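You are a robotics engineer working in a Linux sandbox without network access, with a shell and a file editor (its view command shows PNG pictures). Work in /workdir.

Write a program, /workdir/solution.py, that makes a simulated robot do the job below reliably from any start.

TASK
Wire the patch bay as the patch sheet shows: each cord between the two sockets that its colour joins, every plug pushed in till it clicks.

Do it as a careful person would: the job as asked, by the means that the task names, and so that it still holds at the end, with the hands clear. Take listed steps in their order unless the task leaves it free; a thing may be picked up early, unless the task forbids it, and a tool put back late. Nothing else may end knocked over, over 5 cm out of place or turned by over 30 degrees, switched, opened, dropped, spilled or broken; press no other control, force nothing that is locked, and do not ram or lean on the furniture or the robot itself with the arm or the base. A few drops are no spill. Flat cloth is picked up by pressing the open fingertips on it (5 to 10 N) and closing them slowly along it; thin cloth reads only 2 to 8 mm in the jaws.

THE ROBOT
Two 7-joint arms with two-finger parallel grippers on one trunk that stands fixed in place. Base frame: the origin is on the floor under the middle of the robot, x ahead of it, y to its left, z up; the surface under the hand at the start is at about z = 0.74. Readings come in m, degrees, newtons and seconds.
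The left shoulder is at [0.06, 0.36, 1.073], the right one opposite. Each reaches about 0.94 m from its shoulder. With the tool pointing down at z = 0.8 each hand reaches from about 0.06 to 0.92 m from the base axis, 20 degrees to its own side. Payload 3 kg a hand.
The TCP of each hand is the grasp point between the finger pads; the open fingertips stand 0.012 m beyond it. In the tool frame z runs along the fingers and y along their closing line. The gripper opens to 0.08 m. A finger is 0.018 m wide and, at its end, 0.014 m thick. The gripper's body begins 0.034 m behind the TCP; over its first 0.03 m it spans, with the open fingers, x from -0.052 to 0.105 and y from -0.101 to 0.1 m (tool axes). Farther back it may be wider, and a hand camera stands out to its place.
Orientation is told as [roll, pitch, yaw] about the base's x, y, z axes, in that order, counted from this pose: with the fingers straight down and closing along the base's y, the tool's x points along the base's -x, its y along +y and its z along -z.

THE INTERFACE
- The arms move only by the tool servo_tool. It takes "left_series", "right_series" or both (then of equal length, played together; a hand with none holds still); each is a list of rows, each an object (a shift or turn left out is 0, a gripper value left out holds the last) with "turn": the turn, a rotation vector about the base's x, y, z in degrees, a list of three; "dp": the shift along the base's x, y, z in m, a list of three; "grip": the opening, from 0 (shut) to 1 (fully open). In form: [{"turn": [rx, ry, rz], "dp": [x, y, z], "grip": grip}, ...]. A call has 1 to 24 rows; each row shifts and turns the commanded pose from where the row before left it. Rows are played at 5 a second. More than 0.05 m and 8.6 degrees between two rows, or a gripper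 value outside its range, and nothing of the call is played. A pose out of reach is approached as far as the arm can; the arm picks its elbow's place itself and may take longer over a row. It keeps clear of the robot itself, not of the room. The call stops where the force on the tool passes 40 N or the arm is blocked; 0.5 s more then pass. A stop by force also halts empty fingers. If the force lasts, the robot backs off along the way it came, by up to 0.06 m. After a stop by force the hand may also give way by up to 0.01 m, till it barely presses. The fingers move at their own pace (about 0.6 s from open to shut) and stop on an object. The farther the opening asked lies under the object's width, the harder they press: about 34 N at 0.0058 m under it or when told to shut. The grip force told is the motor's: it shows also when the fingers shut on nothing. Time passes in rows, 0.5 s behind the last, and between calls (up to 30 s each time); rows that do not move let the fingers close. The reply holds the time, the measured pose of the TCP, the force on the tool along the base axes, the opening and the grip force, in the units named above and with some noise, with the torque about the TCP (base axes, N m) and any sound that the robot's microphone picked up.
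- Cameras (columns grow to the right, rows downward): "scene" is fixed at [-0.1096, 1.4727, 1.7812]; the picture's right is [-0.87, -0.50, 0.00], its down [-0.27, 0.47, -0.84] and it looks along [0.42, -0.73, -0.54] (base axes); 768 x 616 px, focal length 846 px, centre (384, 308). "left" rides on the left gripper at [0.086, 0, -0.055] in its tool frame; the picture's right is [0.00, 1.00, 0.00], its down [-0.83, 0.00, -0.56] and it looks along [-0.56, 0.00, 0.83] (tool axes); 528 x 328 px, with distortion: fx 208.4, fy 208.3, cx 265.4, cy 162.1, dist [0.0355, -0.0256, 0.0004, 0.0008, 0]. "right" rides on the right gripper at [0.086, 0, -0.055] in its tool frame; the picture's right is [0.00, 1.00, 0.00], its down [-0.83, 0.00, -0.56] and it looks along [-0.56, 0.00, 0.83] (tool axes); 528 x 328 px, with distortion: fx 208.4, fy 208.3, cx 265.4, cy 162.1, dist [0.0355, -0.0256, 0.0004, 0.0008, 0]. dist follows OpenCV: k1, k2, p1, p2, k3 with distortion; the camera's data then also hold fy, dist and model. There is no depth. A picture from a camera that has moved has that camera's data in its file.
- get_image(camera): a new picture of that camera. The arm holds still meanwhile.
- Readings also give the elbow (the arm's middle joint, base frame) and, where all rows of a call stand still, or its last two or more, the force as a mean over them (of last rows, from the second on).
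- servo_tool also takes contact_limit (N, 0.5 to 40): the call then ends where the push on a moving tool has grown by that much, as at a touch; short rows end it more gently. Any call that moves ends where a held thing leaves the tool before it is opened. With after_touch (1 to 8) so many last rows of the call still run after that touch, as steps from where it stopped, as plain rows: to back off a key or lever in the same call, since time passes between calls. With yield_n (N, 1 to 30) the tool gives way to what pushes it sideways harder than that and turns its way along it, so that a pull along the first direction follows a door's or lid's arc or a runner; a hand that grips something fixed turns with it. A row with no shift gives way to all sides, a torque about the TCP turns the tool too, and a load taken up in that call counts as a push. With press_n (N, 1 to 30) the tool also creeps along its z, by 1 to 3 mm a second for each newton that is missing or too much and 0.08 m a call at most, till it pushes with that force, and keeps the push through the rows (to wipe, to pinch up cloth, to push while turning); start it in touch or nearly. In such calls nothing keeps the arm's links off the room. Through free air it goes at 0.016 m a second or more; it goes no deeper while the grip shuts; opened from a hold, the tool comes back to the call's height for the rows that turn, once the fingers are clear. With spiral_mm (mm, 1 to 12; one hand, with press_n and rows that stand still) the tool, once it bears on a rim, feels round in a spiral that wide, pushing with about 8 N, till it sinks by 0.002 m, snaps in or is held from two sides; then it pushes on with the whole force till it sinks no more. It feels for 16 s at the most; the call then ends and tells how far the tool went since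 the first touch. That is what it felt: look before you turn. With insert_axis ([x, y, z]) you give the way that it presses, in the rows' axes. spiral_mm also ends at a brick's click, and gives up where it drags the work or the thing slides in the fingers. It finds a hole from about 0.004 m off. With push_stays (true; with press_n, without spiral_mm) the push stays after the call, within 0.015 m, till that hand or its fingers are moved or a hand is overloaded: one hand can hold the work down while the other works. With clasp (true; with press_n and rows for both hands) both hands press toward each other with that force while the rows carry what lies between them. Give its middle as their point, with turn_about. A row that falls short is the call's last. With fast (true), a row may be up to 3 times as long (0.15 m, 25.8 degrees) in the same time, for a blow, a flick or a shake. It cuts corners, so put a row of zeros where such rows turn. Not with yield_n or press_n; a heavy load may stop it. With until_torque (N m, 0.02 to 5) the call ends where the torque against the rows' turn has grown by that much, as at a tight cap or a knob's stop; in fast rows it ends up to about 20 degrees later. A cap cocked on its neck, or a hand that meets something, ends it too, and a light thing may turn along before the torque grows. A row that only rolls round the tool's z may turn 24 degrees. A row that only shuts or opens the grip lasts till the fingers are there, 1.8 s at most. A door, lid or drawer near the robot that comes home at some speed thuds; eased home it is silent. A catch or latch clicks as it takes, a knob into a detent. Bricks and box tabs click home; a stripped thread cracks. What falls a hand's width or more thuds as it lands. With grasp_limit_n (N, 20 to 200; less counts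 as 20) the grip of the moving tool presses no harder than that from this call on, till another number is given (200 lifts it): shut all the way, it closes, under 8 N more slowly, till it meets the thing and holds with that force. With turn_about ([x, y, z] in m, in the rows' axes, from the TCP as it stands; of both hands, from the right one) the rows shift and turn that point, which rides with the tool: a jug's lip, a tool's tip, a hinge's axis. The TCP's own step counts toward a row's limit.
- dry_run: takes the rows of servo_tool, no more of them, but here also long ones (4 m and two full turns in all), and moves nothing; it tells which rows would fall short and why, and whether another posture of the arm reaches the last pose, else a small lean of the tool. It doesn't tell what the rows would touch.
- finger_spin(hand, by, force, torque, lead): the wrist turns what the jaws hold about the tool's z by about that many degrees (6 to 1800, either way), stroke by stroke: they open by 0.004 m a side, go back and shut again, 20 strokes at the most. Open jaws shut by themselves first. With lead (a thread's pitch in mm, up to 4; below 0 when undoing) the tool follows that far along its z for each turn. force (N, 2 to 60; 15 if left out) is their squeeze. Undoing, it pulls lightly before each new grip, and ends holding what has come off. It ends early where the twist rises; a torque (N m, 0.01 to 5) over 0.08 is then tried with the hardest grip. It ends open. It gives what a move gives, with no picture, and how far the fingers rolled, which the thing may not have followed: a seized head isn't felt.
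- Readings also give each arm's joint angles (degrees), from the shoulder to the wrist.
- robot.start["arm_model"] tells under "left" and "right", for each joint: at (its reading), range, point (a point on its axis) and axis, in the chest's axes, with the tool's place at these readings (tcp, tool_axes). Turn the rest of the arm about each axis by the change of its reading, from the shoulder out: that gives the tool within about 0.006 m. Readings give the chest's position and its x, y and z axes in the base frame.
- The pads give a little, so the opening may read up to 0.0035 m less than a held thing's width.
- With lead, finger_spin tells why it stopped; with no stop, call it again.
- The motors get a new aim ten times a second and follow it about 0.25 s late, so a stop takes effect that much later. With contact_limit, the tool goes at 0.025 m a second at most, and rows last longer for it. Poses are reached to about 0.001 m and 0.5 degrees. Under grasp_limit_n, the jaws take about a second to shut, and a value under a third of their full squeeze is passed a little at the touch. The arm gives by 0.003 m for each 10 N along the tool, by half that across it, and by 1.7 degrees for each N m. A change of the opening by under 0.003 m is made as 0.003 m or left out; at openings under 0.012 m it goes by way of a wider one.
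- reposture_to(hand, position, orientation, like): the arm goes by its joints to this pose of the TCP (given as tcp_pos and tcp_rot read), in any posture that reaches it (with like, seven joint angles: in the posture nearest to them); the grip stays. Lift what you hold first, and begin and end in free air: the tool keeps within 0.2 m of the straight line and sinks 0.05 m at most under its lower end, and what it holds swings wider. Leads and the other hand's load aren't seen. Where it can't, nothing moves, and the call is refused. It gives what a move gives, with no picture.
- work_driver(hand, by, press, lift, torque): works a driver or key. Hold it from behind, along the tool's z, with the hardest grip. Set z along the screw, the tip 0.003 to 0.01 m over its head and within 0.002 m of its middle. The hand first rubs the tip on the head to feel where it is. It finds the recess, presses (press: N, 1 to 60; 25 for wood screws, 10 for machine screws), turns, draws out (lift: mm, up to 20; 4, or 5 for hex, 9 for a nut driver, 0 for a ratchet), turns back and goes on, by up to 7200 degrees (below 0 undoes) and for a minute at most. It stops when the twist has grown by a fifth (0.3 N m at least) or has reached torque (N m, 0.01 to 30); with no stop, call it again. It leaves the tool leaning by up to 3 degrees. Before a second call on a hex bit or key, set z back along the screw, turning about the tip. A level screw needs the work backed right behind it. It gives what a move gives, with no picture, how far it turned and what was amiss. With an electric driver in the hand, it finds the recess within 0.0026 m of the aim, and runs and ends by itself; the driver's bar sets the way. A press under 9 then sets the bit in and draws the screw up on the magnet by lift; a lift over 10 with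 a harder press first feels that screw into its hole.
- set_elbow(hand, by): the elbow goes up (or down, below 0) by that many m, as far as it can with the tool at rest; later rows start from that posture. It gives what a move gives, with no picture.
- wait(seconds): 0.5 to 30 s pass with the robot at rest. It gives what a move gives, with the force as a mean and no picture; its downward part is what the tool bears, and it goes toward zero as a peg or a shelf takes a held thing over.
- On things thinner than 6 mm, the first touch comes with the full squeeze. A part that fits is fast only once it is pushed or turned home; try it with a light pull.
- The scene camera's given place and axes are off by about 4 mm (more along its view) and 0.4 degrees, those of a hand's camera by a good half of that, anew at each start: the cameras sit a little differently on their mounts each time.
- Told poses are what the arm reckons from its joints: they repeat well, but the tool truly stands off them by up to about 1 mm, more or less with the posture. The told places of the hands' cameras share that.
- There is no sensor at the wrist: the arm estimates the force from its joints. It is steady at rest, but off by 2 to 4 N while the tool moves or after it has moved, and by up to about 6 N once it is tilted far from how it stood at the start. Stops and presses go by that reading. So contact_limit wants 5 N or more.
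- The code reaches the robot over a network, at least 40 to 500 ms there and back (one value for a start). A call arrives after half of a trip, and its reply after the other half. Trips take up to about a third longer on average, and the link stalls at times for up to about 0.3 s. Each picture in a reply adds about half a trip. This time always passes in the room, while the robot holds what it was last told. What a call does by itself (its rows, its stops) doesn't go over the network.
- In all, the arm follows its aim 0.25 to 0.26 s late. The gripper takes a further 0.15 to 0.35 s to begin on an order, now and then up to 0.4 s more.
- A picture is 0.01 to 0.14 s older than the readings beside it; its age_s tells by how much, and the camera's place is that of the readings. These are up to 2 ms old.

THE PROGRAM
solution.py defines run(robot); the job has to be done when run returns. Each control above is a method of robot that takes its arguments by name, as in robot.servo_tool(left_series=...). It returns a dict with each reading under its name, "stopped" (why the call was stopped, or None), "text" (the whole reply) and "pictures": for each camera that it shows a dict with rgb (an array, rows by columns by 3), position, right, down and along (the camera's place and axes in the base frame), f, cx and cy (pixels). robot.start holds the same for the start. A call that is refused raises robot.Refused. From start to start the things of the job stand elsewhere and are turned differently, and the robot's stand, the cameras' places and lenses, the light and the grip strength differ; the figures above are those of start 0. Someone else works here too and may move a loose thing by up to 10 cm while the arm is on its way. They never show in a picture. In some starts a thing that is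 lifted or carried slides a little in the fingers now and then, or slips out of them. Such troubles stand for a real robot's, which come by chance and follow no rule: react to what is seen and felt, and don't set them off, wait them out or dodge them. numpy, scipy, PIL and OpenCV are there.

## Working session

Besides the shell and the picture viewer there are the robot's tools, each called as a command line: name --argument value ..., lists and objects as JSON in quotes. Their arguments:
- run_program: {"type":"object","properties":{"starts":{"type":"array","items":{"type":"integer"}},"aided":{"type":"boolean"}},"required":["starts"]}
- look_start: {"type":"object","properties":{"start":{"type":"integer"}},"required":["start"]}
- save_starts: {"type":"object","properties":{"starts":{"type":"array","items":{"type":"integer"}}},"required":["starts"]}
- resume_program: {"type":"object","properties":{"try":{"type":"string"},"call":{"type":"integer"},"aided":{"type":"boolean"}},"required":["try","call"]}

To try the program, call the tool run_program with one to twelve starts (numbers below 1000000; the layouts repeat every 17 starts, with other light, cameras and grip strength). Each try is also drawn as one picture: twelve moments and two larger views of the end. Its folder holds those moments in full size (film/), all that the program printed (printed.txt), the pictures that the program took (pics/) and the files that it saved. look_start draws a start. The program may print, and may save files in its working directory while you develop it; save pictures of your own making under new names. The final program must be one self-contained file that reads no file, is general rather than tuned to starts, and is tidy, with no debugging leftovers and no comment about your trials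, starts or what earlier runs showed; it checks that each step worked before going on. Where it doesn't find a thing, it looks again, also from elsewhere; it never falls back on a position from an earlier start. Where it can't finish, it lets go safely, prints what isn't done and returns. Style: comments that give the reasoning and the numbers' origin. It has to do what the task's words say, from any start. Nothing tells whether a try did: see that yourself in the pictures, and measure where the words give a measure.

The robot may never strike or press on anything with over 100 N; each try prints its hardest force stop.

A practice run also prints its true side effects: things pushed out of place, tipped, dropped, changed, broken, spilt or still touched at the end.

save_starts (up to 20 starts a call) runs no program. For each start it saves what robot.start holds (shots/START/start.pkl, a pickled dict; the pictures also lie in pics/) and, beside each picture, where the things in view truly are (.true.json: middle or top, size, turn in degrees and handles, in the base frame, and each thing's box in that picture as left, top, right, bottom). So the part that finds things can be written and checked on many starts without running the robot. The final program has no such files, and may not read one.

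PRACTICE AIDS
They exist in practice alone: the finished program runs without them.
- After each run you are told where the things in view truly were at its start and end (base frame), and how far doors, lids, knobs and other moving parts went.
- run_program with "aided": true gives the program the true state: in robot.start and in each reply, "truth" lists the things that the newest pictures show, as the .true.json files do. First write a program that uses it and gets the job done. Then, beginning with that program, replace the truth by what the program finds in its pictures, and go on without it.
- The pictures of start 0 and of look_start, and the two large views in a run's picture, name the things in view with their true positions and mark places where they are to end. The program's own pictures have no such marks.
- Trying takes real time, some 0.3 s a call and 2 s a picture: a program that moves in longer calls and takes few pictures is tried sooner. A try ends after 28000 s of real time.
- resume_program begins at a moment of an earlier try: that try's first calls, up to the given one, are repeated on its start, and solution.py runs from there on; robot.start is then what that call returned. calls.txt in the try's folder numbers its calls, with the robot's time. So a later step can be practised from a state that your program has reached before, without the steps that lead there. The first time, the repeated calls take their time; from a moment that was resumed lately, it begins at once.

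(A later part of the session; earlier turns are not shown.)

```bash
cd /workdir && sed -n 1,300p src/80_job.py
```

```text
# ---------------------------------------------------------------------------
# The job
# ---------------------------------------------------------------------------
# A cord is springy, and with one end plugged in its other end would come to rest where no hand has room. So both
# plugs are taken first: one hand picks a plug up and lets the cord hang, and the other hand takes the hanging plug.

EYE_HEIGHT = 1.12             # of a camera that looks down on the cords, its fingers at the free height
HANG_OFFSET = 0.075           # how far the stiff cord holds its hanging plug out from under the hand
ON_BARREL = (0.0115, 0.0155)  # what the jaws read on a barrel: 0.014 less the pads' give
ON_CORD = (0.002, 0.0075)
OVER_ARCHES = 1.07            # TCP height at which a held plug's tip clears the cords that are in
MOST_TOUCHES = 35             # in search of a hole; about ten find it from 0.01 m off
MOST_STEPS = 70               # the job takes 24 if all goes well


class Job:
    def __init__(self, robot):
        self.rig = Rig(robot)
        self.bay = self.sheet = self.wiring = None
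        self.seated = {}          # socket: colour
        self.colour = None        # of the cord in work
        self.goals = {}           # hand: its socket for that cord, the hand that plugs in first coming first
        self.slants = {}          # hand: {slant at which it can reach its socket: cost}
        self.holds = {}           # hand: its plug, in the tool frame
        self.widths = {}          # hand: what its jaws read when they took that plug
        self.doubted = set()      # hands whose hold won't do for plugging in
        self.ways_out = {}        # hand: poses that lead back into free air
        self.last_seen = {}       # colour: where to look first for its loose plugs
        self.failed = []          # grasps that did not work
        self.hangings = 0         # in a row, without a catch

    # -- Looking --------------------------------------------------------------

    def survey(self):
        """Find the bay, calibrate the cameras on it, read the sheet and see where the cords lie."""
        rig = self.rig
        sides = {hand: [rig.look_from(hand, [0.56, 0.42 * s, EYE_HEIGHT], 30)] for hand, s in SIDE.items()}
        for hand, s in SIDE.items():
            sides[hand].append(rig.look_from(hand, [0.56, 0.18 * s, EYE_HEIGHT], 20))
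        views = [view for pair in sides.values() for view in pair]
        readings = []
        for attempt, (hand, s) in itertools.product(range(3), SIDE.items()):
            rough = find_bay(views)
            x, y = rough.origin[:2] if rough else (0.65, 0.1 * s * attempt)
            rig.park(OTHER[hand])
            x -= 0.04 * attempt
            views.append(rig.look_from(hand, [x - 0.03, y + 0.14 * s, 1.09], 0, yaw=-70 * s))
            views.append(rig.look_from(hand, [x - 0.04, y + 0.02 * s, 1.09], 15, yaw=-20 * s))
            if len(readings) < 2:
                readings.append(rig.look_from(hand, [x - 0.06, y + 0.04 * s * attempt, 1.16], -20))
            if hand == "right" and rough and (fit := fit_bay(rough, views)):
                self.bay, rig.mounts = fit
                break
        else:
            raise Setback("the patch bay was not found")
        self.read_wiring(readings)
        for pair in sides.values():
            for view in pair:
                add_evidence(view, self.bay, self.sheet)
            self.take_stock(pair)

    def read_wiring(self, views):
        """Two pictures have to agree on the wiring."""
        found = []
        shifts = iter([(0, 0.12), (0, -0.12), (-0.08, 0), (0.05, 0.05), (-0.08, 0.25), (-0.08, -0.25)])
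        while True:
            if views:
                view = views.pop()
                view.remount(self.rig.mounts[view.hand])
            elif shift := next(shifts, None):
                camera = np.r_[self.bay.origin[:2] + shift - [0.06, 0], 1.16]
                view = self.rig.look_from(self.clear_for(camera), camera, -25)
            else:
                raise Setback("the patch sheet could not be read")
            if reading := read_sheet(view):
                if reading[1] in found:
                    self.sheet, self.wiring = reading
                    return
                found.append(reading[1])

    def clear_for(self, point, hand=None):
        """The hand for work at a point; the other one gets out of its way."""
        hand = hand or ("left" if point[1] > 0 else "right")
        self.rig.park(OTHER[hand])
        return hand

    def bare_room(self):
        return Room(self.bay, self.sheet, self.seated)

    def take_stock(self, views):
        """The loose plugs and the cords that the views show."""
        loose = []
        for colour in self.wiring:
            if free_ends := 2 - list(self.seated.values()).count(colour):
                plugs = self.loose_plugs(views, colour)[:free_ends]
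                if plugs:
                    self.last_seen[colour] = np.mean([p.middle for p in plugs if p.score > plugs[0].score - 0.3], 0)
                loose += plugs
        return Room(self.bay, self.sheet, self.seated, loose, trace_cords(*views[:2]))

    def loose_plugs(self, views, colour):
        return [plug for plug in find_plugs(views, colour) if all(
            np.linalg.norm(plug.middle - self.bay.socket(s) - SHOULDER * UP) > 0.015 for s in self.seated)]

    def look_at(self, point):
        """Two pictures from above, 0.16 m apart and askew, so that cords along x and along y both get a depth."""
        hand = self.clear_for(point)
        views = []
        for dx, dy in ((-0.08, -0.065), (0.01, 0.065)):
            camera = np.array([np.clip(point[0], 0.44, 0.64) + dx, point[1] + dy * SIDE[hand], EYE_HEIGHT])
            # The camera looks 34 degrees ahead of the fingers; the point should show a little over the middle.
            ahead = np.degrees(np.arctan2(point[0] - camera[0], EYE_HEIGHT - TABLE))
            views.append(self.rig.look_from(hand, camera, np.clip(26 - ahead, 0, 30)))
            add_evidence(views[-1], self.bay, self.sheet)
        return views

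    def locate(self, colour):
        """(room, loose plugs of that colour): first where they were last seen, then all over the table."""
        x, y, _ = self.bay.origin
        search = [(x - 0.1, y + 0.1), (x - 0.1, y - 0.1), (0.5, 0.4), (0.5, -0.4), (0.7, 0.45), (0.7, -0.45),
                  (0.38, 0.1), (0.38, -0.1), (x + 0.08, y)]
        places = ([self.last_seen[colour]] if colour in self.last_seen else []) + [np.array(p) for p in search]
        for place in places:
            for _ in range(2):
                room = self.take_stock(self.look_at(place))
                plugs = [p for p in room.loose if p.colour == colour]
                if any(p.score > 0.55 for p in plugs):
                    return room, [p for p in plugs if p.score > 0.55]
                if not plugs:
                    break
                place = plugs[0].middle + [0.03, 0.02, 0]     # a doubtful match: look again, a little from the side
        for hand in SIDE:
            self.shake_out(self.clear_for(None, hand))
        raise Setback(f"no loose {colour} plug was found")

    def glance(self, hand):
        view = self.rig.picture(hand)
        add_evidence(view, self.bay, self.sheet)
        return view

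    def examine(self):
        """Look at the seated plugs from the front, and strike off those that have come out."""
        popped, unseen, empty = self.rig.heard("pop"), set(self.seated), set()
        for half in (range(COLUMNS // 2), range(COLUMNS // 2, COLUMNS)):
            for ahead, aside in ((0.22, 0.06), (0.22, -0.06), (0.14, 0.12), (0.14, -0.12)):
                if sockets := [s for s in unseen if s[1] in half]:
                    y = np.mean([self.bay.socket(s)[1] for s in sockets]) + aside
                    hand = self.clear_for(None, "right" if half[0] else "left")
                    view = self.rig.look_from(hand, [self.bay.origin[0] - ahead, y, 1.25 - ahead], -10, yaw=-150 * aside)
                    add_evidence(view, self.bay, self.sheet)
                    unseen -= {s for s in sockets if plug_shows(view, self.seated[s], self.bay.socket(s))}
                    empty |= {s for s in sockets if find_socket(view, self.bay.socket(s), 0.003) is not None}
        note("examine", popped, list(unseen), list(empty))
        # Cords may hide a plug; one that has clicked does not come out without a sound.
        for socket in unseen if popped else unseen & empty:
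            print(f"The {self.seated.pop(socket)} plug has come out again.")

    # -- Taking hold ----------------------------------------------------------

    def pick(self):
        """Take one of the cord's plugs off the table, after a last look from close by."""
        rig, colour = self.rig, self.colour
        room, plugs = self.locate(colour)
        grasps = [grasp for plug, hand, pinch in itertools.product(plugs, SIDE, (False, True))
                  for grasp in plan_grasps(room, hand, rig.arms[hand], plug, pinch)]
        for grasp in grasps:      # a hold that doesn't suit has to be changed, and what has failed once may fail again
            grasp.cost += 0.5 * self.slants[grasp.hand].get(grasp.slant, 12) + 4 * grasp.pinch
            grasp.cost += sum(2 + 4 * (abs(grasp.slant - failed.slant) < 20) for failed in self.failed
                              if failed.pinch == grasp.pinch and np.linalg.norm(grasp.plug.middle - failed.plug.middle) < 0.015)
        if not (grasp := cheapest(grasps)):
            raise Setback(f"there is no room to take a {colour} plug")
        note("pick", colour, [p.score for p in plugs], grasp.plug.middle, grasp.hand, grasp.pose[3:], grasp.slant, grasp.opening, grasp.cost, grasp.pinch)
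        hand = self.clear_for(None, grasp.hand)
        self.failed.append(grasp)
        rig.travel(hand, shifted(grasp.pose, STAND_OFF * grasp.out), opening=grasp.opening, step=0.035)
        plug = refine([self.glance(hand)], grasp.plug, 0.003, 0.08, level=True)       # one picture can't tell the height
        note("close", plug.score, (plug.middle - grasp.plug.middle) * 1e3, angle_between(plug.pin, grasp.plug.pin))
        if plug.score < 0.45:
            raise Setback(f"the {colour} plug is no longer where it was")
        plug.middle = plug.at(FIT_SHORT)
        grasp = cheapest(g for g in plan_grasps(room, hand, rig.arms[hand], plug, grasp.pinch)
                         if g.slant == grasp.slant and rig.miss(hand, shifted(g.pose, STAND_OFF * g.out)) < 0.035)
        if not grasp:
            raise Setback(f"there is no room to take the {colour} plug")
        self.ways_out = {hand: [shifted(grasp.pose, 0.03 * grasp.out + 0.03 * UP)]}
        rig.move(hand, shifted(grasp.pose, 0.02 * grasp.out), within=0.0012, step=0.015, opening=grasp.opening)
        stopped = rig.servo(hand, grasp.pose, step=0.003, contact_limit=TOUCH)
        if stopped: note("down", rig.pose(hand) - grasp.pose)
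        if (short := rig.miss(hand, grasp.pose)) > 0.0055:        # resting on a cord, the fingers still reach the axis
            raise Setback(f"the fingers met something on their way to the {colour} plug")
        held = in_hand(rig.pose(hand), plug)
        held = Plug(colour, held.middle * [1, 0, 1], held.pin * [1, 0, 1])        # closing centres it and lines it up
        self.grip(hand, held, ON_CORD if grasp.pinch else ON_BARREL)
        if short > 0.003 or grasp.pinch:
            self.doubted.add(hand)
        self.carry({hand: self.ways_out.pop(hand)}, step=0.012)
        self.failed.pop()

    def grip(self, hand, held, widths=ON_BARREL):
        self.rig.set_opening(hand, 0)
        note("grip", self.rig.width(hand))
        peek(self.rig, hand, "taken", held)
        if not widths[0] < self.rig.width(hand) < widths[1]:
            raise Setback(f"the {hand} hand missed the {held.colour} plug")
        self.holds[hand], self.widths[hand] = held, min(self.rig.width(hand), 2 * BARREL)
        self.doubted.discard(hand)

    def has_plug(self, hand):
        return self.rig.width(hand) > 0.7 * self.widths[hand]

    def plugged(self):
        """The hands whose end of the cord is in."""
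        return [hand for hand, socket in self.goals.items() if socket in self.seated]

    def tethered(self):
        return len(self.holds) + len(self.plugged()) == 2

    def carry(self, ways, step=0.03, within=0.01):
        """Held at both ends, a cord that catches on something is taut at once; so it goes slowly and stops at a pull."""
        self.rig.go(ways, step=step, within=within, **({"contact_limit": TAUT} if self.tethered() else {}))
        for hand, held in self.holds.items():
            self.last_seen[held.colour] = self.rig.pose(hand)[:3]
            if not self.has_plug(hand):
                raise Setback(f"the {held.colour} plug slipped out of the {hand} hand")

    def station(self, taker):
        """The spot on the table over which a hand takes a hanging plug: clear of the bay by that hand's bulk."""
        x, y, _ = self.bay.origin
        x = min(x - (0.2 if self.goals[taker][0] == BACK else 0.15), 0.47)
        return np.array([x, y / 2 + 0.03 * SIDE[OTHER[taker]], TABLE])

    def hang(self, hand):
        """Lift the whole cord, pass in front of the bay and let its free plug hang still over the station."""
        here, held = self.rig.pose(hand), self.holds[hand]
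        slant = slant_of(held)
        yaw = leaning(hand, held, 90 if slant > 0 else 120 if self.goals[hand][0] == BACK else 35)
        yaw += 60 * (self.hangings % 3) * np.sign(MID_YAW[hand] - yaw)     # shows the cord's bends from another side
        # With the held plug nearly level its cord droops in a plain arc; over an upright one it would loop.
        angles = np.array([yaw, 80 * np.sign(slant) - slant, 0])
        over = (self.station(OTHER[hand]) - HANG_OFFSET * np.sign(slant) * turn(UP, yaw)[:, 0])[:2]
        # The tip hangs 0.38 to 0.42 m below the hand. Set down, it stops swinging; lifted slowly, it stays still.
        high, down, up = (np.r_[over, TABLE + height, angles] for height in (0.46, 0.37, 0.43))
        # High up, the far side of the bay and the other arm's side are out of reach.
        x, y = here[0] if here[2] < 0.95 else min(here[0], 0.55), SIDE[hand] * max(SIDE[hand] * here[1], -0.08)
        easy = np.clip([here[3], yaw], MID_YAW[hand] - 100, MID_YAW[hand] + 100)
        way = [np.r_[x, (2 * here[1] + y) / 3, max(here[2], 0.95), easy[0], (here[4] + high[4]) / 2, 0],
               np.r_[(x + 2 * high[0]) / 3, y, high[2], easy.mean(), high[4:]], high]
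        lift = 0.0008 if self.hangings else 0.0025
        self.hangings += 1
        self.carry({hand: way}, within=0.02)
        self.rig.straighten(hand, 0.1)
        self.carry({hand: [down]}, step=0.015)
        self.carry({hand: [up]}, step=lift)

    def find_hanging(self, hand):
        """(hanging plug, its cord), from two places at the side. A second picture from each tells if it is still."""
        spot, pictures = self.station(hand) + 0.07 * UP, []
        for inward in (55, 110)[::-1 if self.goals[hand][0] == BACK else 1]:
            angles = np.array([-SIDE[hand] * inward, -25, 0])
            pose = np.r_[spot + 0.02 * UP - tool_axes(angles) @ (0.23 * CAMERA_ALONG + CAMERA_AT), angles]
            self.rig.move(hand, pose, within=0.02, opening=FULL_OPENING)
            pictures.append([self.glance(hand), self.glance(hand)])
        found = []
        for views in zip(*pictures):
            plugs = [find_hanging_white(views, spot)] if self.colour == "white" else self.loose_plugs(views, self.colour)
            note("hanging", [((p.middle - spot) * 1e3, p.pin, p.score) for p in plugs])
            found += [p for p in plugs if p.score > 0.45 and np.linalg.norm(p.middle - spot) < 0.12][:1]
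        self.hangings += not found                # then the cord has most likely caught on the hand
        if len(found) < 2 or np.linalg.norm(found[0].middle - found[1].middle) > 0.0035:
            raise Setback(f"the {self.colour} plug was not seen hanging still")
        plug = Plug(self.colour, (found[0].middle + found[1].middle) / 2, found[0].pin + found[1].pin)
        return plug, follow_cord(views, plug)

    def take_hanging(self):
        """The free hand takes the other end of the cord."""
        rig, (carrier,) = self.rig, self.holds
        hand = OTHER[self.clear_for(None, carrier)]
        self.hang(carrier)
        plug, cord = self.find_hanging(hand)
        grasp = plan_hanging_grasp(self.bare_room(), hand, rig.arms[hand], plug, cord, self.goals[hand][0], self.slants[hand])
        if not grasp:
            raise Setback(f"the {self.colour} cord hangs in the hand's way")
        note("take", hand, grasp.pose[3:], slant_of(grasp.held), grasp.gap, grasp.cost)
        # The hand turns about where its camera can't meet the cord.
        aside = np.r_[self.station(hand) + [-0.02, 0.2 * SIDE[hand], 0.13], grasp.pose[3], 10, 0]
        rig.move(hand, np.r_[aside[:3], rig.pose(hand)[3], 0, 0], aside, within=0.02)
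        rig.straighten(hand, 0.05)
        way = rig.swerve(hand, grasp.start)
        rig.move(hand, *way, step=0.035)
        self.ways_out = {hand: [*way[::-1], aside]}
        rig.move(hand, grasp.pose, step=0.01, within=0.001)
        peek(rig, hand, "round", in_hand(rig.pose(hand), plug))
        self.grip(hand, grasp.held)
        self.ways_out, self.hangings = {}, 0
        if self.goals[hand][0] == FRONT:          # the cord is led forward, or this hand's camera would come down past it
            x, y = min(self.bay.origin[0] - 0.17, 0.47), self.bay.origin[1] / 2
            places = {hand: np.r_[x, y + 0.09 * SIDE[hand], 0.92, leaning(hand, grasp.held, 15), min(grasp.pose[4], 58), 0],
                      carrier: np.r_[x + 0.13, y + 0.09 * SIDE[carrier], OVER_ARCHES, self.bearing(carrier)]}
```

```bash
cd /workdir && sed -n 301,700p src/80_job.py
```

```text
            self.carry({h: rig.swerve(h, place) for h, place in places.items()}, step=0.025, within=0.03)

    def side_by_side(self, height):
        """The hands that hold the cord go in front of the bay, 0.25 m apart, the one for the back row a little ahead."""
        x, y, _ = self.bay.origin
        places = {hand: np.r_[x - (0.15 if self.goals[hand][0] == BACK else 0.21), y / 2 + 0.125 * SIDE[hand], height,
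                              self.bearing(hand)] for hand in self.holds}
        self.carry({hand: self.rig.swerve(hand, place) for hand, place in places.items()}, step=0.025, within=0.02)
        for hand in self.holds:
            self.rig.straighten(hand, 0.1)

    def bearing(self, hand):
        """Turned much as at its socket, so that the cord leads away from the camera. Close to the trunk, the hand for the
        front row can lean only a little."""
        held = self.holds[hand]
        if slant_of(held) > 0:
            return np.array([leaning(hand, held, 90), -20, 0])
        if self.goals[hand][0] == BACK:
            return np.array([leaning(hand, held, LEAN[BACK]), min(-slant_of(held), 66), 0])
        return np.array([leaning(hand, held, 0), 20, 0])

    def let_go(self, hand):
        """Lay the held plug on the table in front of the bay, or as near to that as its cord allows, and open."""
        rig = self.rig
        if not self.plugged():
            with contextlib.suppress(Setback):
                self.side_by_side(0.93)
        pose = rig.pose(hand)
        pose[0] = min(pose[0], self.bay.origin[0] - 0.16)
        below = max(self.holds.pop(hand).at(TIP)[2], 0.017)
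        rig.servo(hand, pose, np.r_[pose[:2], TABLE + below + 0.008, pose[3], 0, 0], step=0.015, contact_limit=TAUT)
        rig.set_opening(hand, FULL_OPENING / 2)
        self.shake_out(hand)
        self.hangings = 0

    def shake_out(self, hand):
        """A cord may have caught behind an empty hand's camera. Over the table, with the camera turned down, it slides off."""
        rig, (x, y, _) = self.rig, self.bay.origin
        rig.rise(hand, 0.98)
        rig.straighten(hand, 0.1)
        aside = max(SIDE[hand] * y / 2 + 0.27, SIDE[hand] * rig.pose(OTHER[hand])[1] + 0.3)
        down = np.array([min(x - 0.19, 0.46), aside * SIDE[hand], 0.98, -95 * SIDE[hand], -62, 0])
        rig.servo(hand, *rig.swerve(hand, down), opening=FULL_OPENING)
        rig.park(hand)

    # -- Plugging in ----------------------------------------------------------

    def plan(self, hand, held):
        """How a hand gets a plug, held so, into its socket; None if it can't."""
        socket = self.goals[hand]
        room = Room(self.bay, self.sheet, {s: colour for s, colour in self.seated.items() if s != socket})
        return plan_insertion(room, hand, self.rig.arms[hand], held, socket)

    def plug_in_first(self, insertion):
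        """Both hands bring the cord over the arches of those that are in, and down on either side of them. The other
        hand keeps in front and to its own side, near enough for the 0.37 m of cord to stay slack."""
        hand, other = insertion.hand, OTHER[insertion.hand]
        way = [np.r_[insertion.way_in[:2], OVER_ARCHES, insertion.pose[3], self.bearing(hand)[1:]], insertion.way_in,
               shifted(insertion.pose, HOVER * UP)]
        escort = [np.r_[pose[:2] + [-0.19, 0.11 * SIDE[other]], z, self.bearing(other)]
                  for pose, z in zip(way, (OVER_ARCHES, 1.01, 0.96))]
        self.side_by_side(OVER_ARCHES)
        for leg, step in enumerate((0.03, 0.025, 0.015)):
            self.ways_out = {hand: way[:leg][::-1], other: escort[:leg][::-1]} if leg else {}
            self.carry({hand: [way[leg]], other: [escort[leg]]}, step=step)
        self.insert(insertion)

    def plug_in_second(self, insertion):
        hand = insertion.hand
        self.rig.straighten(hand, 0.05)
        self.carry({hand: self.rig.swerve(hand, insertion.way_in)}, step=0.02)
        self.ways_out = {hand: [insertion.way_in]}
        self.carry({hand: [shifted(insertion.pose, HOVER * UP)]}, step=0.015)
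        self.insert(insertion)

    def insert(self, insertion):
        """From over the socket: find it, push the plug home and let go. A plug that is held askew would bind, so it is
        taken anew if it was not quite where it should be, or if the first push fails."""
        hand = insertion.hand
        note("plan", self.colour, insertion.socket, hand, insertion.pose[3], slant_of(self.holds[hand]), insertion.regrip, insertion.cost)
        self.doubted.add(hand)
        peek(self.rig, hand, "hover", self.holds[hand])
        self.rig.heard("snap")
        askew = self.find_hole(insertion)
        for attempt in range(5):
            if attempt or askew or insertion.regrip:
                self.take_again(insertion)
            # The spring takes 20 to 27 N, and the arm gives 0.012 m under that. Circling frees a pin that binds.
            if attempt == 2:
                self.work_in(hand, 30)
            else:
                self.rig.servo(hand, shifted(self.rig.pose(hand), -0.027 * UP), step=0.0015, contact_limit=31 if attempt else 28)
                note("push", attempt, self.rig.pose(hand)[2] - insertion.pose[2], self.rig.reading[hand + "_wrist_force"], self.rig.reading["stopped"], self.rig.sounds)
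            if self.rig.heard("snap"):
                self.seated[insertion.socket] = self.colour
                return self.release(hand)
        raise Setback(f"the {self.colour} plug did not click")

    def find_hole(self, insertion):
        """Touch down till the pin is well in; True if it did not slip in at once. The touches are light, and straight
        down: dragged over the rim, the plug would swing round in the fingers."""
        rig, hand, search = self.rig, insertion.hand, HoleSearch()
        on_rim, lean = shifted(insertion.pose, PIN_LENGTH * UP), lean_of(insertion.pose)
        axes, clear, stroke = np.array([lean, np.cross(UP, lean), UP]), 0.003, PIN_LENGTH - DETENT

        def pose_at(along, across, height):
            return shifted(on_rim, np.array([along, across, height]) @ axes)

        def offset():
            return axes @ (rig.pose(hand) - on_rim)[:3]

        for touches in range(MOST_TOUCHES):
            along, across, rim = search.likeliest()
            height = max(clear, offset()[2])
            self.carry({hand: [pose_at(*offset()[:2], height), pose_at(along, across, height)]}, step=0.008, within=0.0007)
            rig.servo(hand, pose_at(along, across, rim - stroke), step=0.002, contact_limit=8)
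            chance = search.learn(offset())
            note("peck", np.round(offset() * 1e3, 1), chance, np.round(search.likeliest() * 1e3, 1))
            clear, rim = max(clear, offset()[2] + 0.005), search.likeliest()[2]
            if chance > 0.93:
                if jammed := offset()[2] > rim - 0.014:       # the plug leans: bring the hand back over its tip
                    rig.servo(hand, pose_at(0.3 * along, across, rim - stroke), step=0.002, contact_limit=12)
                    note("ease", np.round(offset() * 1e3, 1))
                if offset()[2] > rim - 0.012:
                    self.work_in(hand, 10)
                if offset()[2] < rim - 0.008:
                    self.holds[hand].middle += rim * self.holds[hand].pin
                    return jammed or touches > 0
        raise Setback(f"the {self.colour} plug did not find its socket")

    def take_again(self, insertion):
        """With the pin in its socket: loosen the fingers, so that the plug stands true, and take it anew."""
        rig, hand = self.rig, insertion.hand
        held = self.holds.pop(hand)
        middle = rig.pose(hand)[:3] + tool_axes(rig.pose(hand)[3:]) @ held.middle
        mouth, held = self.bay.socket(insertion.socket), ideal_hold(self.colour, STEEP_SLANT)
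        short = np.clip(middle[2] - mouth[2] - SHOULDER, DETENT - 0.001, DETENT + 0.003)
        rig.set_opening(hand, OPENINGS[1])
        rig.servo(hand, holding(held, mouth + (SHOULDER + short) * UP, insertion.pose[3]), step=0.01)
        self.grip(hand, held, (ON_BARREL[0], 0.018))          # the socket may hold it a little askew
        self.doubted.add(hand)

    def work_in(self, hand, force):
        before = self.rig.pose(hand)
        reply = self.rig.call("servo_tool", **{hand + "_series": [{}] * 2}, press_n=force, spiral_mm=6, insert_axis=[0, 0, -1])
        note("press", force, reply["stopped"], self.rig.pose(hand) - before, reply.get("heard"))

    def release(self, hand):
        """Open, back off along the fingers and on to the leaning side, clear of the cords before the hand rights itself."""
        rig, pose = self.rig, self.rig.pose(hand)
        del self.holds[hand]
        self.ways_out = {}
        rig.set_opening(hand, OPENINGS[1])
        back = shifted(pose, -0.03 * tool_axes(pose[3:])[:, 2])
        out = shifted(back, 0.09 * free_side(pose) + 0.055 * UP)
        if rig.servo(hand, back, out, step=0.015, contact_limit=SNAG) or rig.rise(hand, FREE_HEIGHT, contact_limit=SNAG):
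            note("snag", rig.pose(hand) - pose)
            level = np.r_[out[:4], -10, 0]                    # the camera is under an arch; turned level, it slips out
            rig.servo(hand, level, shifted(level, 0.1 * free_side(pose)), step=0.015)
        rig.park(hand)

    def unplug(self, hand):
        """Pull a plug out again, to start over with its cord. The hand comes from above: with no cord of its own to push
        the arches aside, its camera would slip under them and hook them."""
        held = ideal_hold(self.colour, STEEP_SLANT)
        if not (insertion := self.plan(self.clear_for(None, hand), held)):
            raise Setback(f"there is no room to pull the {self.colour} plug out again")
        back = shifted(insertion.pose, -0.07 * tool_axes(insertion.pose[3:])[:, 2])
        self.rig.travel(hand, shifted(back, 0.08 * UP), opening=OPENINGS[1], step=0.035, within=0.03)
        self.ways_out = {hand: [back, shifted(back, 0.08 * UP)]}
        self.rig.move(hand, back, insertion.pose, step=0.01, within=0.001)
        self.grip(hand, held)
        self.ways_out = {}
        del self.seated[insertion.socket]
        self.carry({hand: [shifted(insertion.pose, HOVER * UP)]}, step=0.003)
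        self.rig.heard("pop")
        self.carry({hand: self.rig.swerve(hand, np.r_[insertion.pose[:2], OVER_ARCHES, self.bearing(hand)])}, step=0.02, within=0.03)
        self.side_by_side(OVER_ARCHES)

    # -- The whole job --------------------------------------------------------

    def undone(self):
        """The cords that are not wired yet, in working order."""
        return [cord for cord in working_order(self.wiring) if not all(socket in self.seated for socket in cord[1:])]

    def turn_to(self, colour, first, second):
        lead = "left" if first[1] < COLUMNS / 2 else "right"          # it leans out over its own end of the bay
        self.colour, self.goals = colour, {lead: first, OTHER[lead]: second}
        self.slants = {hand: {slant: plan.cost for slant in GOOD_SLANTS if (plan := self.plan(hand, ideal_hold(colour, slant)))}
                       for hand in SIDE}

    def advance(self):
        """One step towards wiring the cord in work."""
        plugged = self.plugged()
        plans = {hand: hand not in self.doubted and self.plan(hand, self.holds[hand]) for hand in self.goals if hand in self.holds}
        unfit = [hand for hand, plan in plans.items() if not plan]
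        if not plans:
            return self.unplug(*plugged) if plugged else self.pick()
        if len(plans) + len(plugged) == 1:
            return self.take_hanging() if self.hangings < 4 else self.let_go(*plans)
        if unfit:
            return self.let_go(unfit[0])
        return (self.plug_in_second if plugged else self.plug_in_first)(next(iter(plans.values())))

    def recover(self):
        """Back into free air, the empty hands out of the way."""
        rig, ways, self.ways_out = self.rig, self.ways_out, {}
        self.holds = {hand: held for hand, held in self.holds.items() if self.has_plug(hand)}
        if self.tethered() and not self.doubted & set(self.holds):
            self.doubted.update(list(self.holds)[-1:])        # the cord has most likely caught on the hand that came last
        for hand, way in ways.items():
            pose = rig.pose(hand)
            way.insert(0, np.r_[pose[:2], np.clip(way[0][2], pose[2], pose[2] + HOVER), pose[3:]])
            if hand not in self.holds:
                rig.set_opening(hand, max(rig.width(hand), OPENINGS[0]))
        if ways:
            rig.play(ways, step=0.012, contact_limit=TAUT + 10)
        for hand in SIDE:
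            if hand not in self.holds and not rig.parked(hand):
                self.shake_out(hand)

    def wire(self):
        for _ in range(MOST_STEPS):
            try:
                if not self.holds:
                    scene(self.rig)
                    if "pop" in self.rig.sounds or not self.undone():
                        self.examine()
                    if not self.undone():
                        return
                    self.turn_to(*self.undone()[0])
                    if not all(self.slants.values()):
                        return
                self.advance()
            except Setback as setback:
                print(f"Trying again: {setback}.")
                self.recover()

    def finish(self):
        for hand in list(self.holds):
            self.let_go(hand)
        for hand in SIDE:
            self.rig.park(hand)


def run(robot):
    job = Job(robot)
    try:
        job.survey()
        job.wire()
    except Setback as setback:
        print(f"No cord is wired: {setback}.")
    job.finish()
    if job.wiring:
        left = ", ".join(colour for colour, _, _ in job.undone())
        print(f"Not wired: {left}." if left else "All cords are wired.")
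```

```bash
cd /workdir && cat src/40_plug.py
```

```text
# ---------------------------------------------------------------------------
# Plugs
# ---------------------------------------------------------------------------

# Places along a plug, from the middle of its barrel towards the tip.
TIP, RING, SHOULDER, HEEL, TAIL = 0.045, 0.0356, 0.016, -0.016, -0.028       # RING is the pin's black insulator
PIN_LENGTH, SEATED_HEIGHT = TIP - SHOULDER, SHOULDER - TAIL
BARREL, PIN = 0.007, 0.0032                   # radii
FIT_SHORT = 0.002                             # blur rounds the shoulder off, so a fitted outline lies this far back
LYING = TABLE + BARREL                        # height of a plug's axis when it lies flat
TABLE_EXTENT = ((0.28, 1.0), (-0.85, 0.85))   # where plugs are looked for


class Plug:
    def __init__(self, colour, middle, pin, score=1.0):
        self.colour, self.middle, self.pin, self.score = colour, np.asarray(middle, float), unit(pin), score

    def at(self, along):
        return self.middle + np.multiply.outer(along, self.pin)


def local_median(grey, size):
    return cv2.medianBlur(np.clip(grey * 128, 0, 255).astype(np.uint8), size) / np.float32(128)


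def table_brightness(view, grey, bare):
    """The table's grey round each pixel: a median over 0.07 m, which plugs and cords don't sway but shadows do."""
    size = 2 * int(np.clip(0.035 * view.focal[0] / (view.place[2] - TABLE), 15, 60)) + 1
    chequer = np.indices(grey.shape).sum(0) % 2 * 2           # as many lows as highs leave a median as it is
    median = local_median(np.where(bare, grey, chequer), size)
    enough = cv2.blur(bare.astype(np.float32), (size, size)) > 0.15
    return np.where(enough, np.clip(median, 0.45, 2), 1).astype(np.float32)


def add_evidence(view, bay, sheet):
    """Give the view a map for each colour: +1 on that colour, -1 off it, 0 where the picture can't tell."""
    rgb = balanced(view)
    shares = colour_shares(rgb)
    coloured = np.minimum(sum(shares[colour] for colour in HUES), 1)
    _, y, z = np.moveaxis(view.on_plane(sheet, 0), 2, 0)
    known = (view.free > 0) & ~((np.abs(y) < SHEET_HALF_WIDTH + 0.005) & (z > SHEET_SPAN[0]) & (z < SHEET_SPAN[1]))
    top = np.abs(view.on_plane(bay, 2)[..., :2])
    case = (top < BAY_HALF + 0.002).all(2)
    # The label strips and the sockets' rings are as light as a white plug.
    printed = case & ((np.abs(top[..., 0] - np.mean(LABEL_BAND)) < np.ptp(LABEL_BAND) / 2 + 0.002)
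                      | (np.hypot(top[..., 0] - ROW_GAP / 2, top[..., 1] % PITCH - PITCH / 2) < 0.009))
    view.grey = rgb.mean(2)
    table = table_brightness(view, view.grey, known & ~case & (coloured < 0.2) & (view.grey > 0.45))
    table[case] = 0.55                        # over the dark case, white in shade stands out as well
    # White is 1.6 times as light as the table on top, and about 1.2 times towards its flanks.
    shares["white"] = np.clip((view.grey / table - 1.05) / 0.3, 0, 1) * shares["grey"]
    view.evidence = {}
    for colour in COLOURS:
        share = shares[colour]
        covered = np.clip(coloured - (share if colour in HUES else 0), 0, 1)      # another cord may lie on top
        signed = (2 * share - 1 + covered) * (known if colour in HUES else known & ~printed)
        view.evidence[colour] = cv2.GaussianBlur(np.clip(signed, -1, 1).astype(np.float32), (0, 0), 0.6)
    view.coloured, view.known = coloured, known.astype(np.float32)


WHITE_LIFT = 0.0035
# The outline of barrel and cone as (place along the plug, radius).
FLANK = np.array([(s, BARREL) for s in np.linspace(0.014, -0.014, 7)]
                 + [(-0.0185, 0.0052), (-0.022, 0.0043), (-0.0255, 0.0035)])


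def outline_score(views, colour, middles, pins):
    """How well plugs at these poses match the pictures: about 0.8 for a plug, 0.35 for bare cord."""
    total = weight = 0
    along, radius = FLANK.T
    shown = middles
    if colour == "white":         # only its lit upper side stands out from the table
        shown, radius = middles + WHITE_LIFT * (UP - pins[:, 2:] * pins), radius * 0.92
    for view in views:
        sight = shown - view.place
        distance = np.linalg.norm(sight, axis=1, keepdims=True)
        sight = sight / distance
        end_on = (sight * pins).sum(1, keepdims=True)
        across = unit(np.cross(pins, sight))
        ahead = unit(pins - end_on * sight)                       # the pin's direction in the picture
        rim = np.cross(across, pins) * -np.sign(end_on)           # the side of the shoulder that shows foremost
        margin = np.maximum(1.3 * distance / view.focal[0], 0.001)
        axis = shown[:, None] + along[:, None] * pins[:, None]
        inside, outside = [axis[:, ::2]], []
        for side in (1, -1):
            inside.append(axis + side * (radius - margin)[..., None] * across[:, None])
            outside.append(axis + side * (radius + margin)[..., None] * across[:, None])
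            for spread in (0.7, 0.8, 0.9):
                edge = shown + SHOULDER * pins + radius[0] * (side * spread * across + np.sqrt(1 - spread ** 2) * rim)
                inside.append((edge - margin * ahead - side * 0.5 * margin * across)[:, None])
                outside.append((edge + margin * ahead)[:, None])
        inside, outside = np.concatenate(inside, 1), np.concatenate(outside, 1)
        values = view.look_up(view.evidence[colour], np.concatenate([inside, outside], 1))
        count = inside.shape[1]
        nearness = 1 / distance.mean()                            # a nearer picture tells more
        total = total + nearness * (values[:, :count].mean(1) - values[:, count:].mean(1)) / 2
        weight += nearness
    slope = np.abs(pins[:, 2])
    lowest = np.minimum(middles[:, 2] - SHOULDER * slope - BARREL * np.sqrt(1 - np.minimum(slope, 1) ** 2),
                        middles[:, 2] + TIP * pins[:, 2])
    return total / weight - 30 * np.maximum(TABLE - 0.001 - lowest, 0)


def pin_score(views, plug):
    """0 to 1: a bare metal pin stands out ahead of the barrel, and ends at the tip."""
    scores = []
    for view in views:
        across = unit(np.cross(plug.pin, plug.middle - view.place))
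        axis = plug.at(np.r_[np.linspace(0.021, 0.033, 5), 0.041, np.linspace(0.051, 0.057, 3)])
        strip = axis[:, None] + np.array([-6, -2, -1, 0, 1, 2, 6])[:, None] * 0.001 * across
        if view.look_up(view.known, axis).mean() < 0.7:
            continue
        grey = view.look_up(view.grey, strip)
        contrast = np.minimum(*[np.abs(grey[:, 1:-1] - grey[:, [k]]).max(1) for k in (0, -1)])
        metal = np.clip(contrast / 0.25 - 0.3, 0, 1) * (1 - view.look_up(view.coloured, axis))
        scores.append(metal[:6].mean() * (1 - 0.7 * metal[6:].min()))
    return np.mean(scores) if scores else 0.5


def climb(score, start, spread, samples=160):
    """The best parameters near `start`: sample round the estimate, move to the best eighth, and narrow in."""
    random = np.random.default_rng(0)
    mean, spread = np.array(start, float), np.diag(spread)
    for _ in range(8):
        trials = mean + random.standard_normal((samples, len(mean))) @ spread
        best = trials[np.argsort(-score(trials))[:20]]
        steps, mean = best - (mean + best.mean(0)) / 2, best.mean(0)
        spread = np.linalg.cholesky(steps.T @ steps / len(best) * 1.2 + 1e-14 * np.eye(len(mean))).T
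    return mean


def refine(views, plug, shift, tilt, level=False):
    """The best pose nearby; with `level` the plug keeps its height and slope."""
    def score(poses):
        return outline_score(views, plug.colour, poses[:, :3], unit(poses[:, 3:]))

    pose = climb(score, np.r_[plug.middle, plug.pin], np.outer([shift, tilt], [1, 1, not level]).ravel())
    return Plug(plug.colour, pose[:3], pose[3:], score(pose[None])[0])


def settle(views, plug):
    """The refined pose; flat on the table if that fits about as well, since two pictures tell a slope only to 5 degrees."""
    plug = refine(views, plug, 0.003, 0.2)
    if plug.middle[2] < LYING + 0.007 and abs(plug.pin[2]) < 0.35:
        flat = refine(views, Plug(plug.colour, [*plug.middle[:2], LYING], plug.pin * [1, 1, 0]), 0.002, 0.05, level=True)
        if flat.score > plug.score - 0.035:
            return flat
    return plug


def barrel_seeds(views, colour):
    """Points where the colour is too thick for a cord in one picture and also shows in the others."""
    soft = [cv2.GaussianBlur(view.evidence[colour], (0, 0), 1.5) for view in views]
    heights = np.arange(LYING, TABLE + 0.2, 0.002)
    seeds = []
    for view, image in zip(views, soft):
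        thickness = cv2.distanceTransform((view.evidence[colour] > 0).astype(np.uint8), cv2.DIST_L2, 5)
        thickness = cv2.GaussianBlur(thickness, (0, 0), 1.5)
        peaks = np.argwhere((thickness == ndimage.maximum_filter(thickness, 9)) & (thickness > 1.5))
        for v, u in peaks[np.argsort(-thickness[tuple(peaks.T)])][:40]:
            points = np.array([view.at_height([u, v], z) for z in heights])
            radius = thickness[v, u] * ((points - view.place) @ view.axes[2]) / view.focal[0]
            fits = (radius > 0.003) & (radius < 0.011) & (points[:, 2] < view.place[2] - 0.05)
            for axis, (low, high) in enumerate(TABLE_EXTENT):
                fits &= (points[:, axis] > low) & (points[:, axis] < high)
            support = sum(other.look_up(values, points) for other, values in zip(views, soft) if other is not view)
            support = np.where(fits, support - 2 * (heights - LYING), -9)
            if support.max() > 0.3:
                seeds.append((support.max() + 200 * radius[support.argmax()], points[support.argmax()]))
    kept = []
    for _, point in sorted(seeds, key=lambda seed: -seed[0]):
        if all(np.linalg.norm(point - other) > 0.014 for other in kept):
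            kept.append(point)
    return kept[:8]


def sphere(count):
    z = np.linspace(-1, 1, count)
    angle = np.arange(count) * np.pi * (3 - np.sqrt(5))
    return np.c_[np.sqrt(1 - z * z) * np.cos(angle), np.sqrt(1 - z * z) * np.sin(angle), z]


def showing(views, colour, point):
    """The views in which a plug at this point would be in sight."""
    around = point + 0.015 * sphere(12)
    return [view for view in views if np.abs(view.look_up(view.evidence[colour], around)).mean() > 0.35]


def find_plugs(views, colour):
    """The plugs of a colour that at least two of the views show, the best match first."""
    directions = sphere(400)
    plugs = []
    for seed in barrel_seeds(views, colour):
        seen = showing(views, colour, seed)
        if len(seen) < 2 or any(np.linalg.norm(p.at([0.008, -0.008, -0.02]) - seed, axis=1).min() < 0.009 for p in plugs):
            continue
        pins = np.tile(directions, (3, 1))
        middles = seed + np.repeat([-0.006, 0, 0.006], len(directions))[:, None] * pins
        best = outline_score(seen, colour, middles, pins).argmax()
        first = settle(seen, Plug(colour, middles[best], pins[best]))
        # Barrel and cone are nearly alike end for end, so the other way round gets its own try.
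        both = [first, settle(seen, Plug(colour, first.at(-0.004), -first.pin))]
        for plug in both:
            plug.score += 0.3 * (pin_score(seen, plug) - 1)
        plug = max(both, key=lambda p: p.score)
        if plug.score > 0.3:
            plugs.append(plug)
    plugs.sort(key=lambda p: -p.score)
    return [p for i, p in enumerate(plugs) if all(np.linalg.norm(p.middle - q.middle) > 0.012 for q in plugs[:i])]


def find_hanging_white(views, spot):
    """Hanging, a white barrel is as grey as the table. What shows is its dark pin and the lit rim of its heel."""
    maps = []
    for view in views:
        ratio = cv2.GaussianBlur(view.grey, (0, 0), 0.6) / np.maximum(local_median(view.grey, 25), 0.6)
        plain = view.known * (1 - view.coloured) * (ndimage.minimum_filter(local_median(view.grey, 15), 9) > 0.65)
        maps.append([np.float32(plain * np.clip(x, 0, 1)) for x in ((0.9 - ratio) / 0.35, (ratio - 1.03) / 0.25)])
        view.evidence["white"] = np.float32(plain * np.clip(np.abs(ratio - 1) / 0.1 - 0.5, -0.5, 0.4))    # its faint cord

    def score(poses):
        middles, pins, total = poses[:, None, :3], unit(poses[:, None, 3:]), 0
        for view, (dark, light) in zip(views, maps):
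            sight = unit(middles - view.place)
            across = unit(np.cross(pins, sight))
            near = np.cross(pins, across)
            hidden = BARREL * np.abs((sight * pins).sum(2) / (sight * near).sum(2))[..., None]    # by the barrel's rim
            root, tip = middles + (SHOULDER + hidden) * pins, middles + TIP * pins
            bar = root + np.linspace(0.1, 0.9, 6)[:, None] * (tip - root)
            around = [bar + 1.6 * PIN * across, bar - 1.6 * PIN * across, root - 0.002 * pins, tip + 0.003 * pins]
            arc = np.radians(np.linspace(-80, 80, 7))[:, None]
            rim = middles + HEEL * pins + 0.0062 * (np.cos(arc) * near + np.sin(arc) * across)
            total = total + view.look_up(dark, bar).mean(1) - sum(view.look_up(dark, p).mean(1) for p in around) / 3
            total = total + (view.look_up(light, rim) - view.look_up(light, rim + 0.004 * pins)).mean(1)
        return total / (1.5 * len(views))

    points = (spot + grid(*[np.arange(-0.07, 0.07, 0.002)] * 2, np.arange(-0.055, 0.02, 0.003))).reshape(-1, 3)
    darkness = np.min([view.look_up(cv2.GaussianBlur(dark, (0, 0), 2), points) for view, (dark, _) in zip(views, maps)], 0)
    pins = np.tile(sphere(3000)[:400], (5, 1))                    # up to 43 degrees off plumb
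    poses = np.c_[points[darkness.argmax()] - np.repeat(np.linspace(0.027, 0.043, 5), 400)[:, None] * pins, pins]
    pose = climb(score, poses[score(poses).argmax()], np.repeat([0.0015, 0.04], 3))
    return Plug("white", pose[:3], pose[3:], score(pose[None])[0])


def plug_shows(view, colour, mouth):
    """Whether the foot of a barrel of that colour stands right on a socket. White is judged higher up, where it has
    the dark case behind it instead of the socket's ring."""
    near = unit((view.place - mouth) * [1, 1, 0])
    heights = np.linspace(0.002, 0.007, 4) + 0.011 * (colour == "white")
    face = grid([0.9 * BARREL], [-0.003, 0, 0.003], heights) @ np.array([near, np.cross(UP, near), UP])
    return view.look_up(view.evidence[colour], mouth + face).mean() > 0.2


def off_axis(points, plug):
    """Distance of points from the plug's axis, between its tail and its tip."""
    along = np.clip((points - plug.middle) @ plug.pin, TAIL, TIP)
    return np.linalg.norm(points - plug.at(along), axis=1)


def follow_cord(views, plug):
    """The first 0.2 m of a hanging plug's cord, step by step: where the pictures show it, else towards plumb."""
    soft = [cv2.GaussianBlur(view.evidence[plug.colour], (0, 0), 1.2) for view in views]
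    bends = 0.1 * grid(*[np.arange(-4, 5)] * 3).reshape(-1, 3)
    points, onward = [plug.at(TAIL)], -plug.pin
    for _ in range(25):
        ways = unit(onward + bends)
        seen = sum(view.look_up(image, points[-1] + 0.008 * ways) for view, image in zip(views, soft))
        plumb = unit(np.r_[(plug.middle - points[-1])[:2], 0.08])
        best = ways[(seen - (bends ** 2).sum(1) + 2 * ways @ plumb).argmax()]
        points.append(points[-1] + 0.008 * best)
        onward = unit(onward + best)
    return np.array(points)


def trace_cords(first, second):
    """{colour: points in space, about 5 mm apart}: each pixel is put at the lowest height where both views agree."""
    heights = TABLE + np.arange(0, 0.27, 0.002)
    cords = {}
    for colour in COLOURS:
        pixels = np.argwhere(first.evidence[colour][::2, ::2] > 0.3)[:, ::-1] * 2
        if len(pixels) == 0:
            continue
        pixels = pixels[::1 + len(pixels) // 1500]
        rays = first.rays(pixels)
        rays = rays[rays[:, 2] < -0.4]
        points = first.place + rays[:, None] * ((heights - first.place[2]) / rays[:, 2:])[..., None]
        agree = second.look_up(second.evidence[colour], points) > 0.2
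        begun = np.cumsum(agree, 1) > 0
        run = agree & (np.cumsum(begun & ~agree, 1) == 0)
        found = (run.sum(1) > 0) & (run.sum(1) < 25)          # a long run: the cord lies along the baseline
        points = (points * run[..., None]).sum(1)[found] / run.sum(1)[found, None]
        for axis, (low, high) in enumerate(TABLE_EXTENT):
            points = points[(points[:, axis] > low) & (points[:, axis] < high)]
        cords[colour] = points[np.unique(np.round(points / 0.005), axis=0, return_index=True)[1]]
    return cords
```

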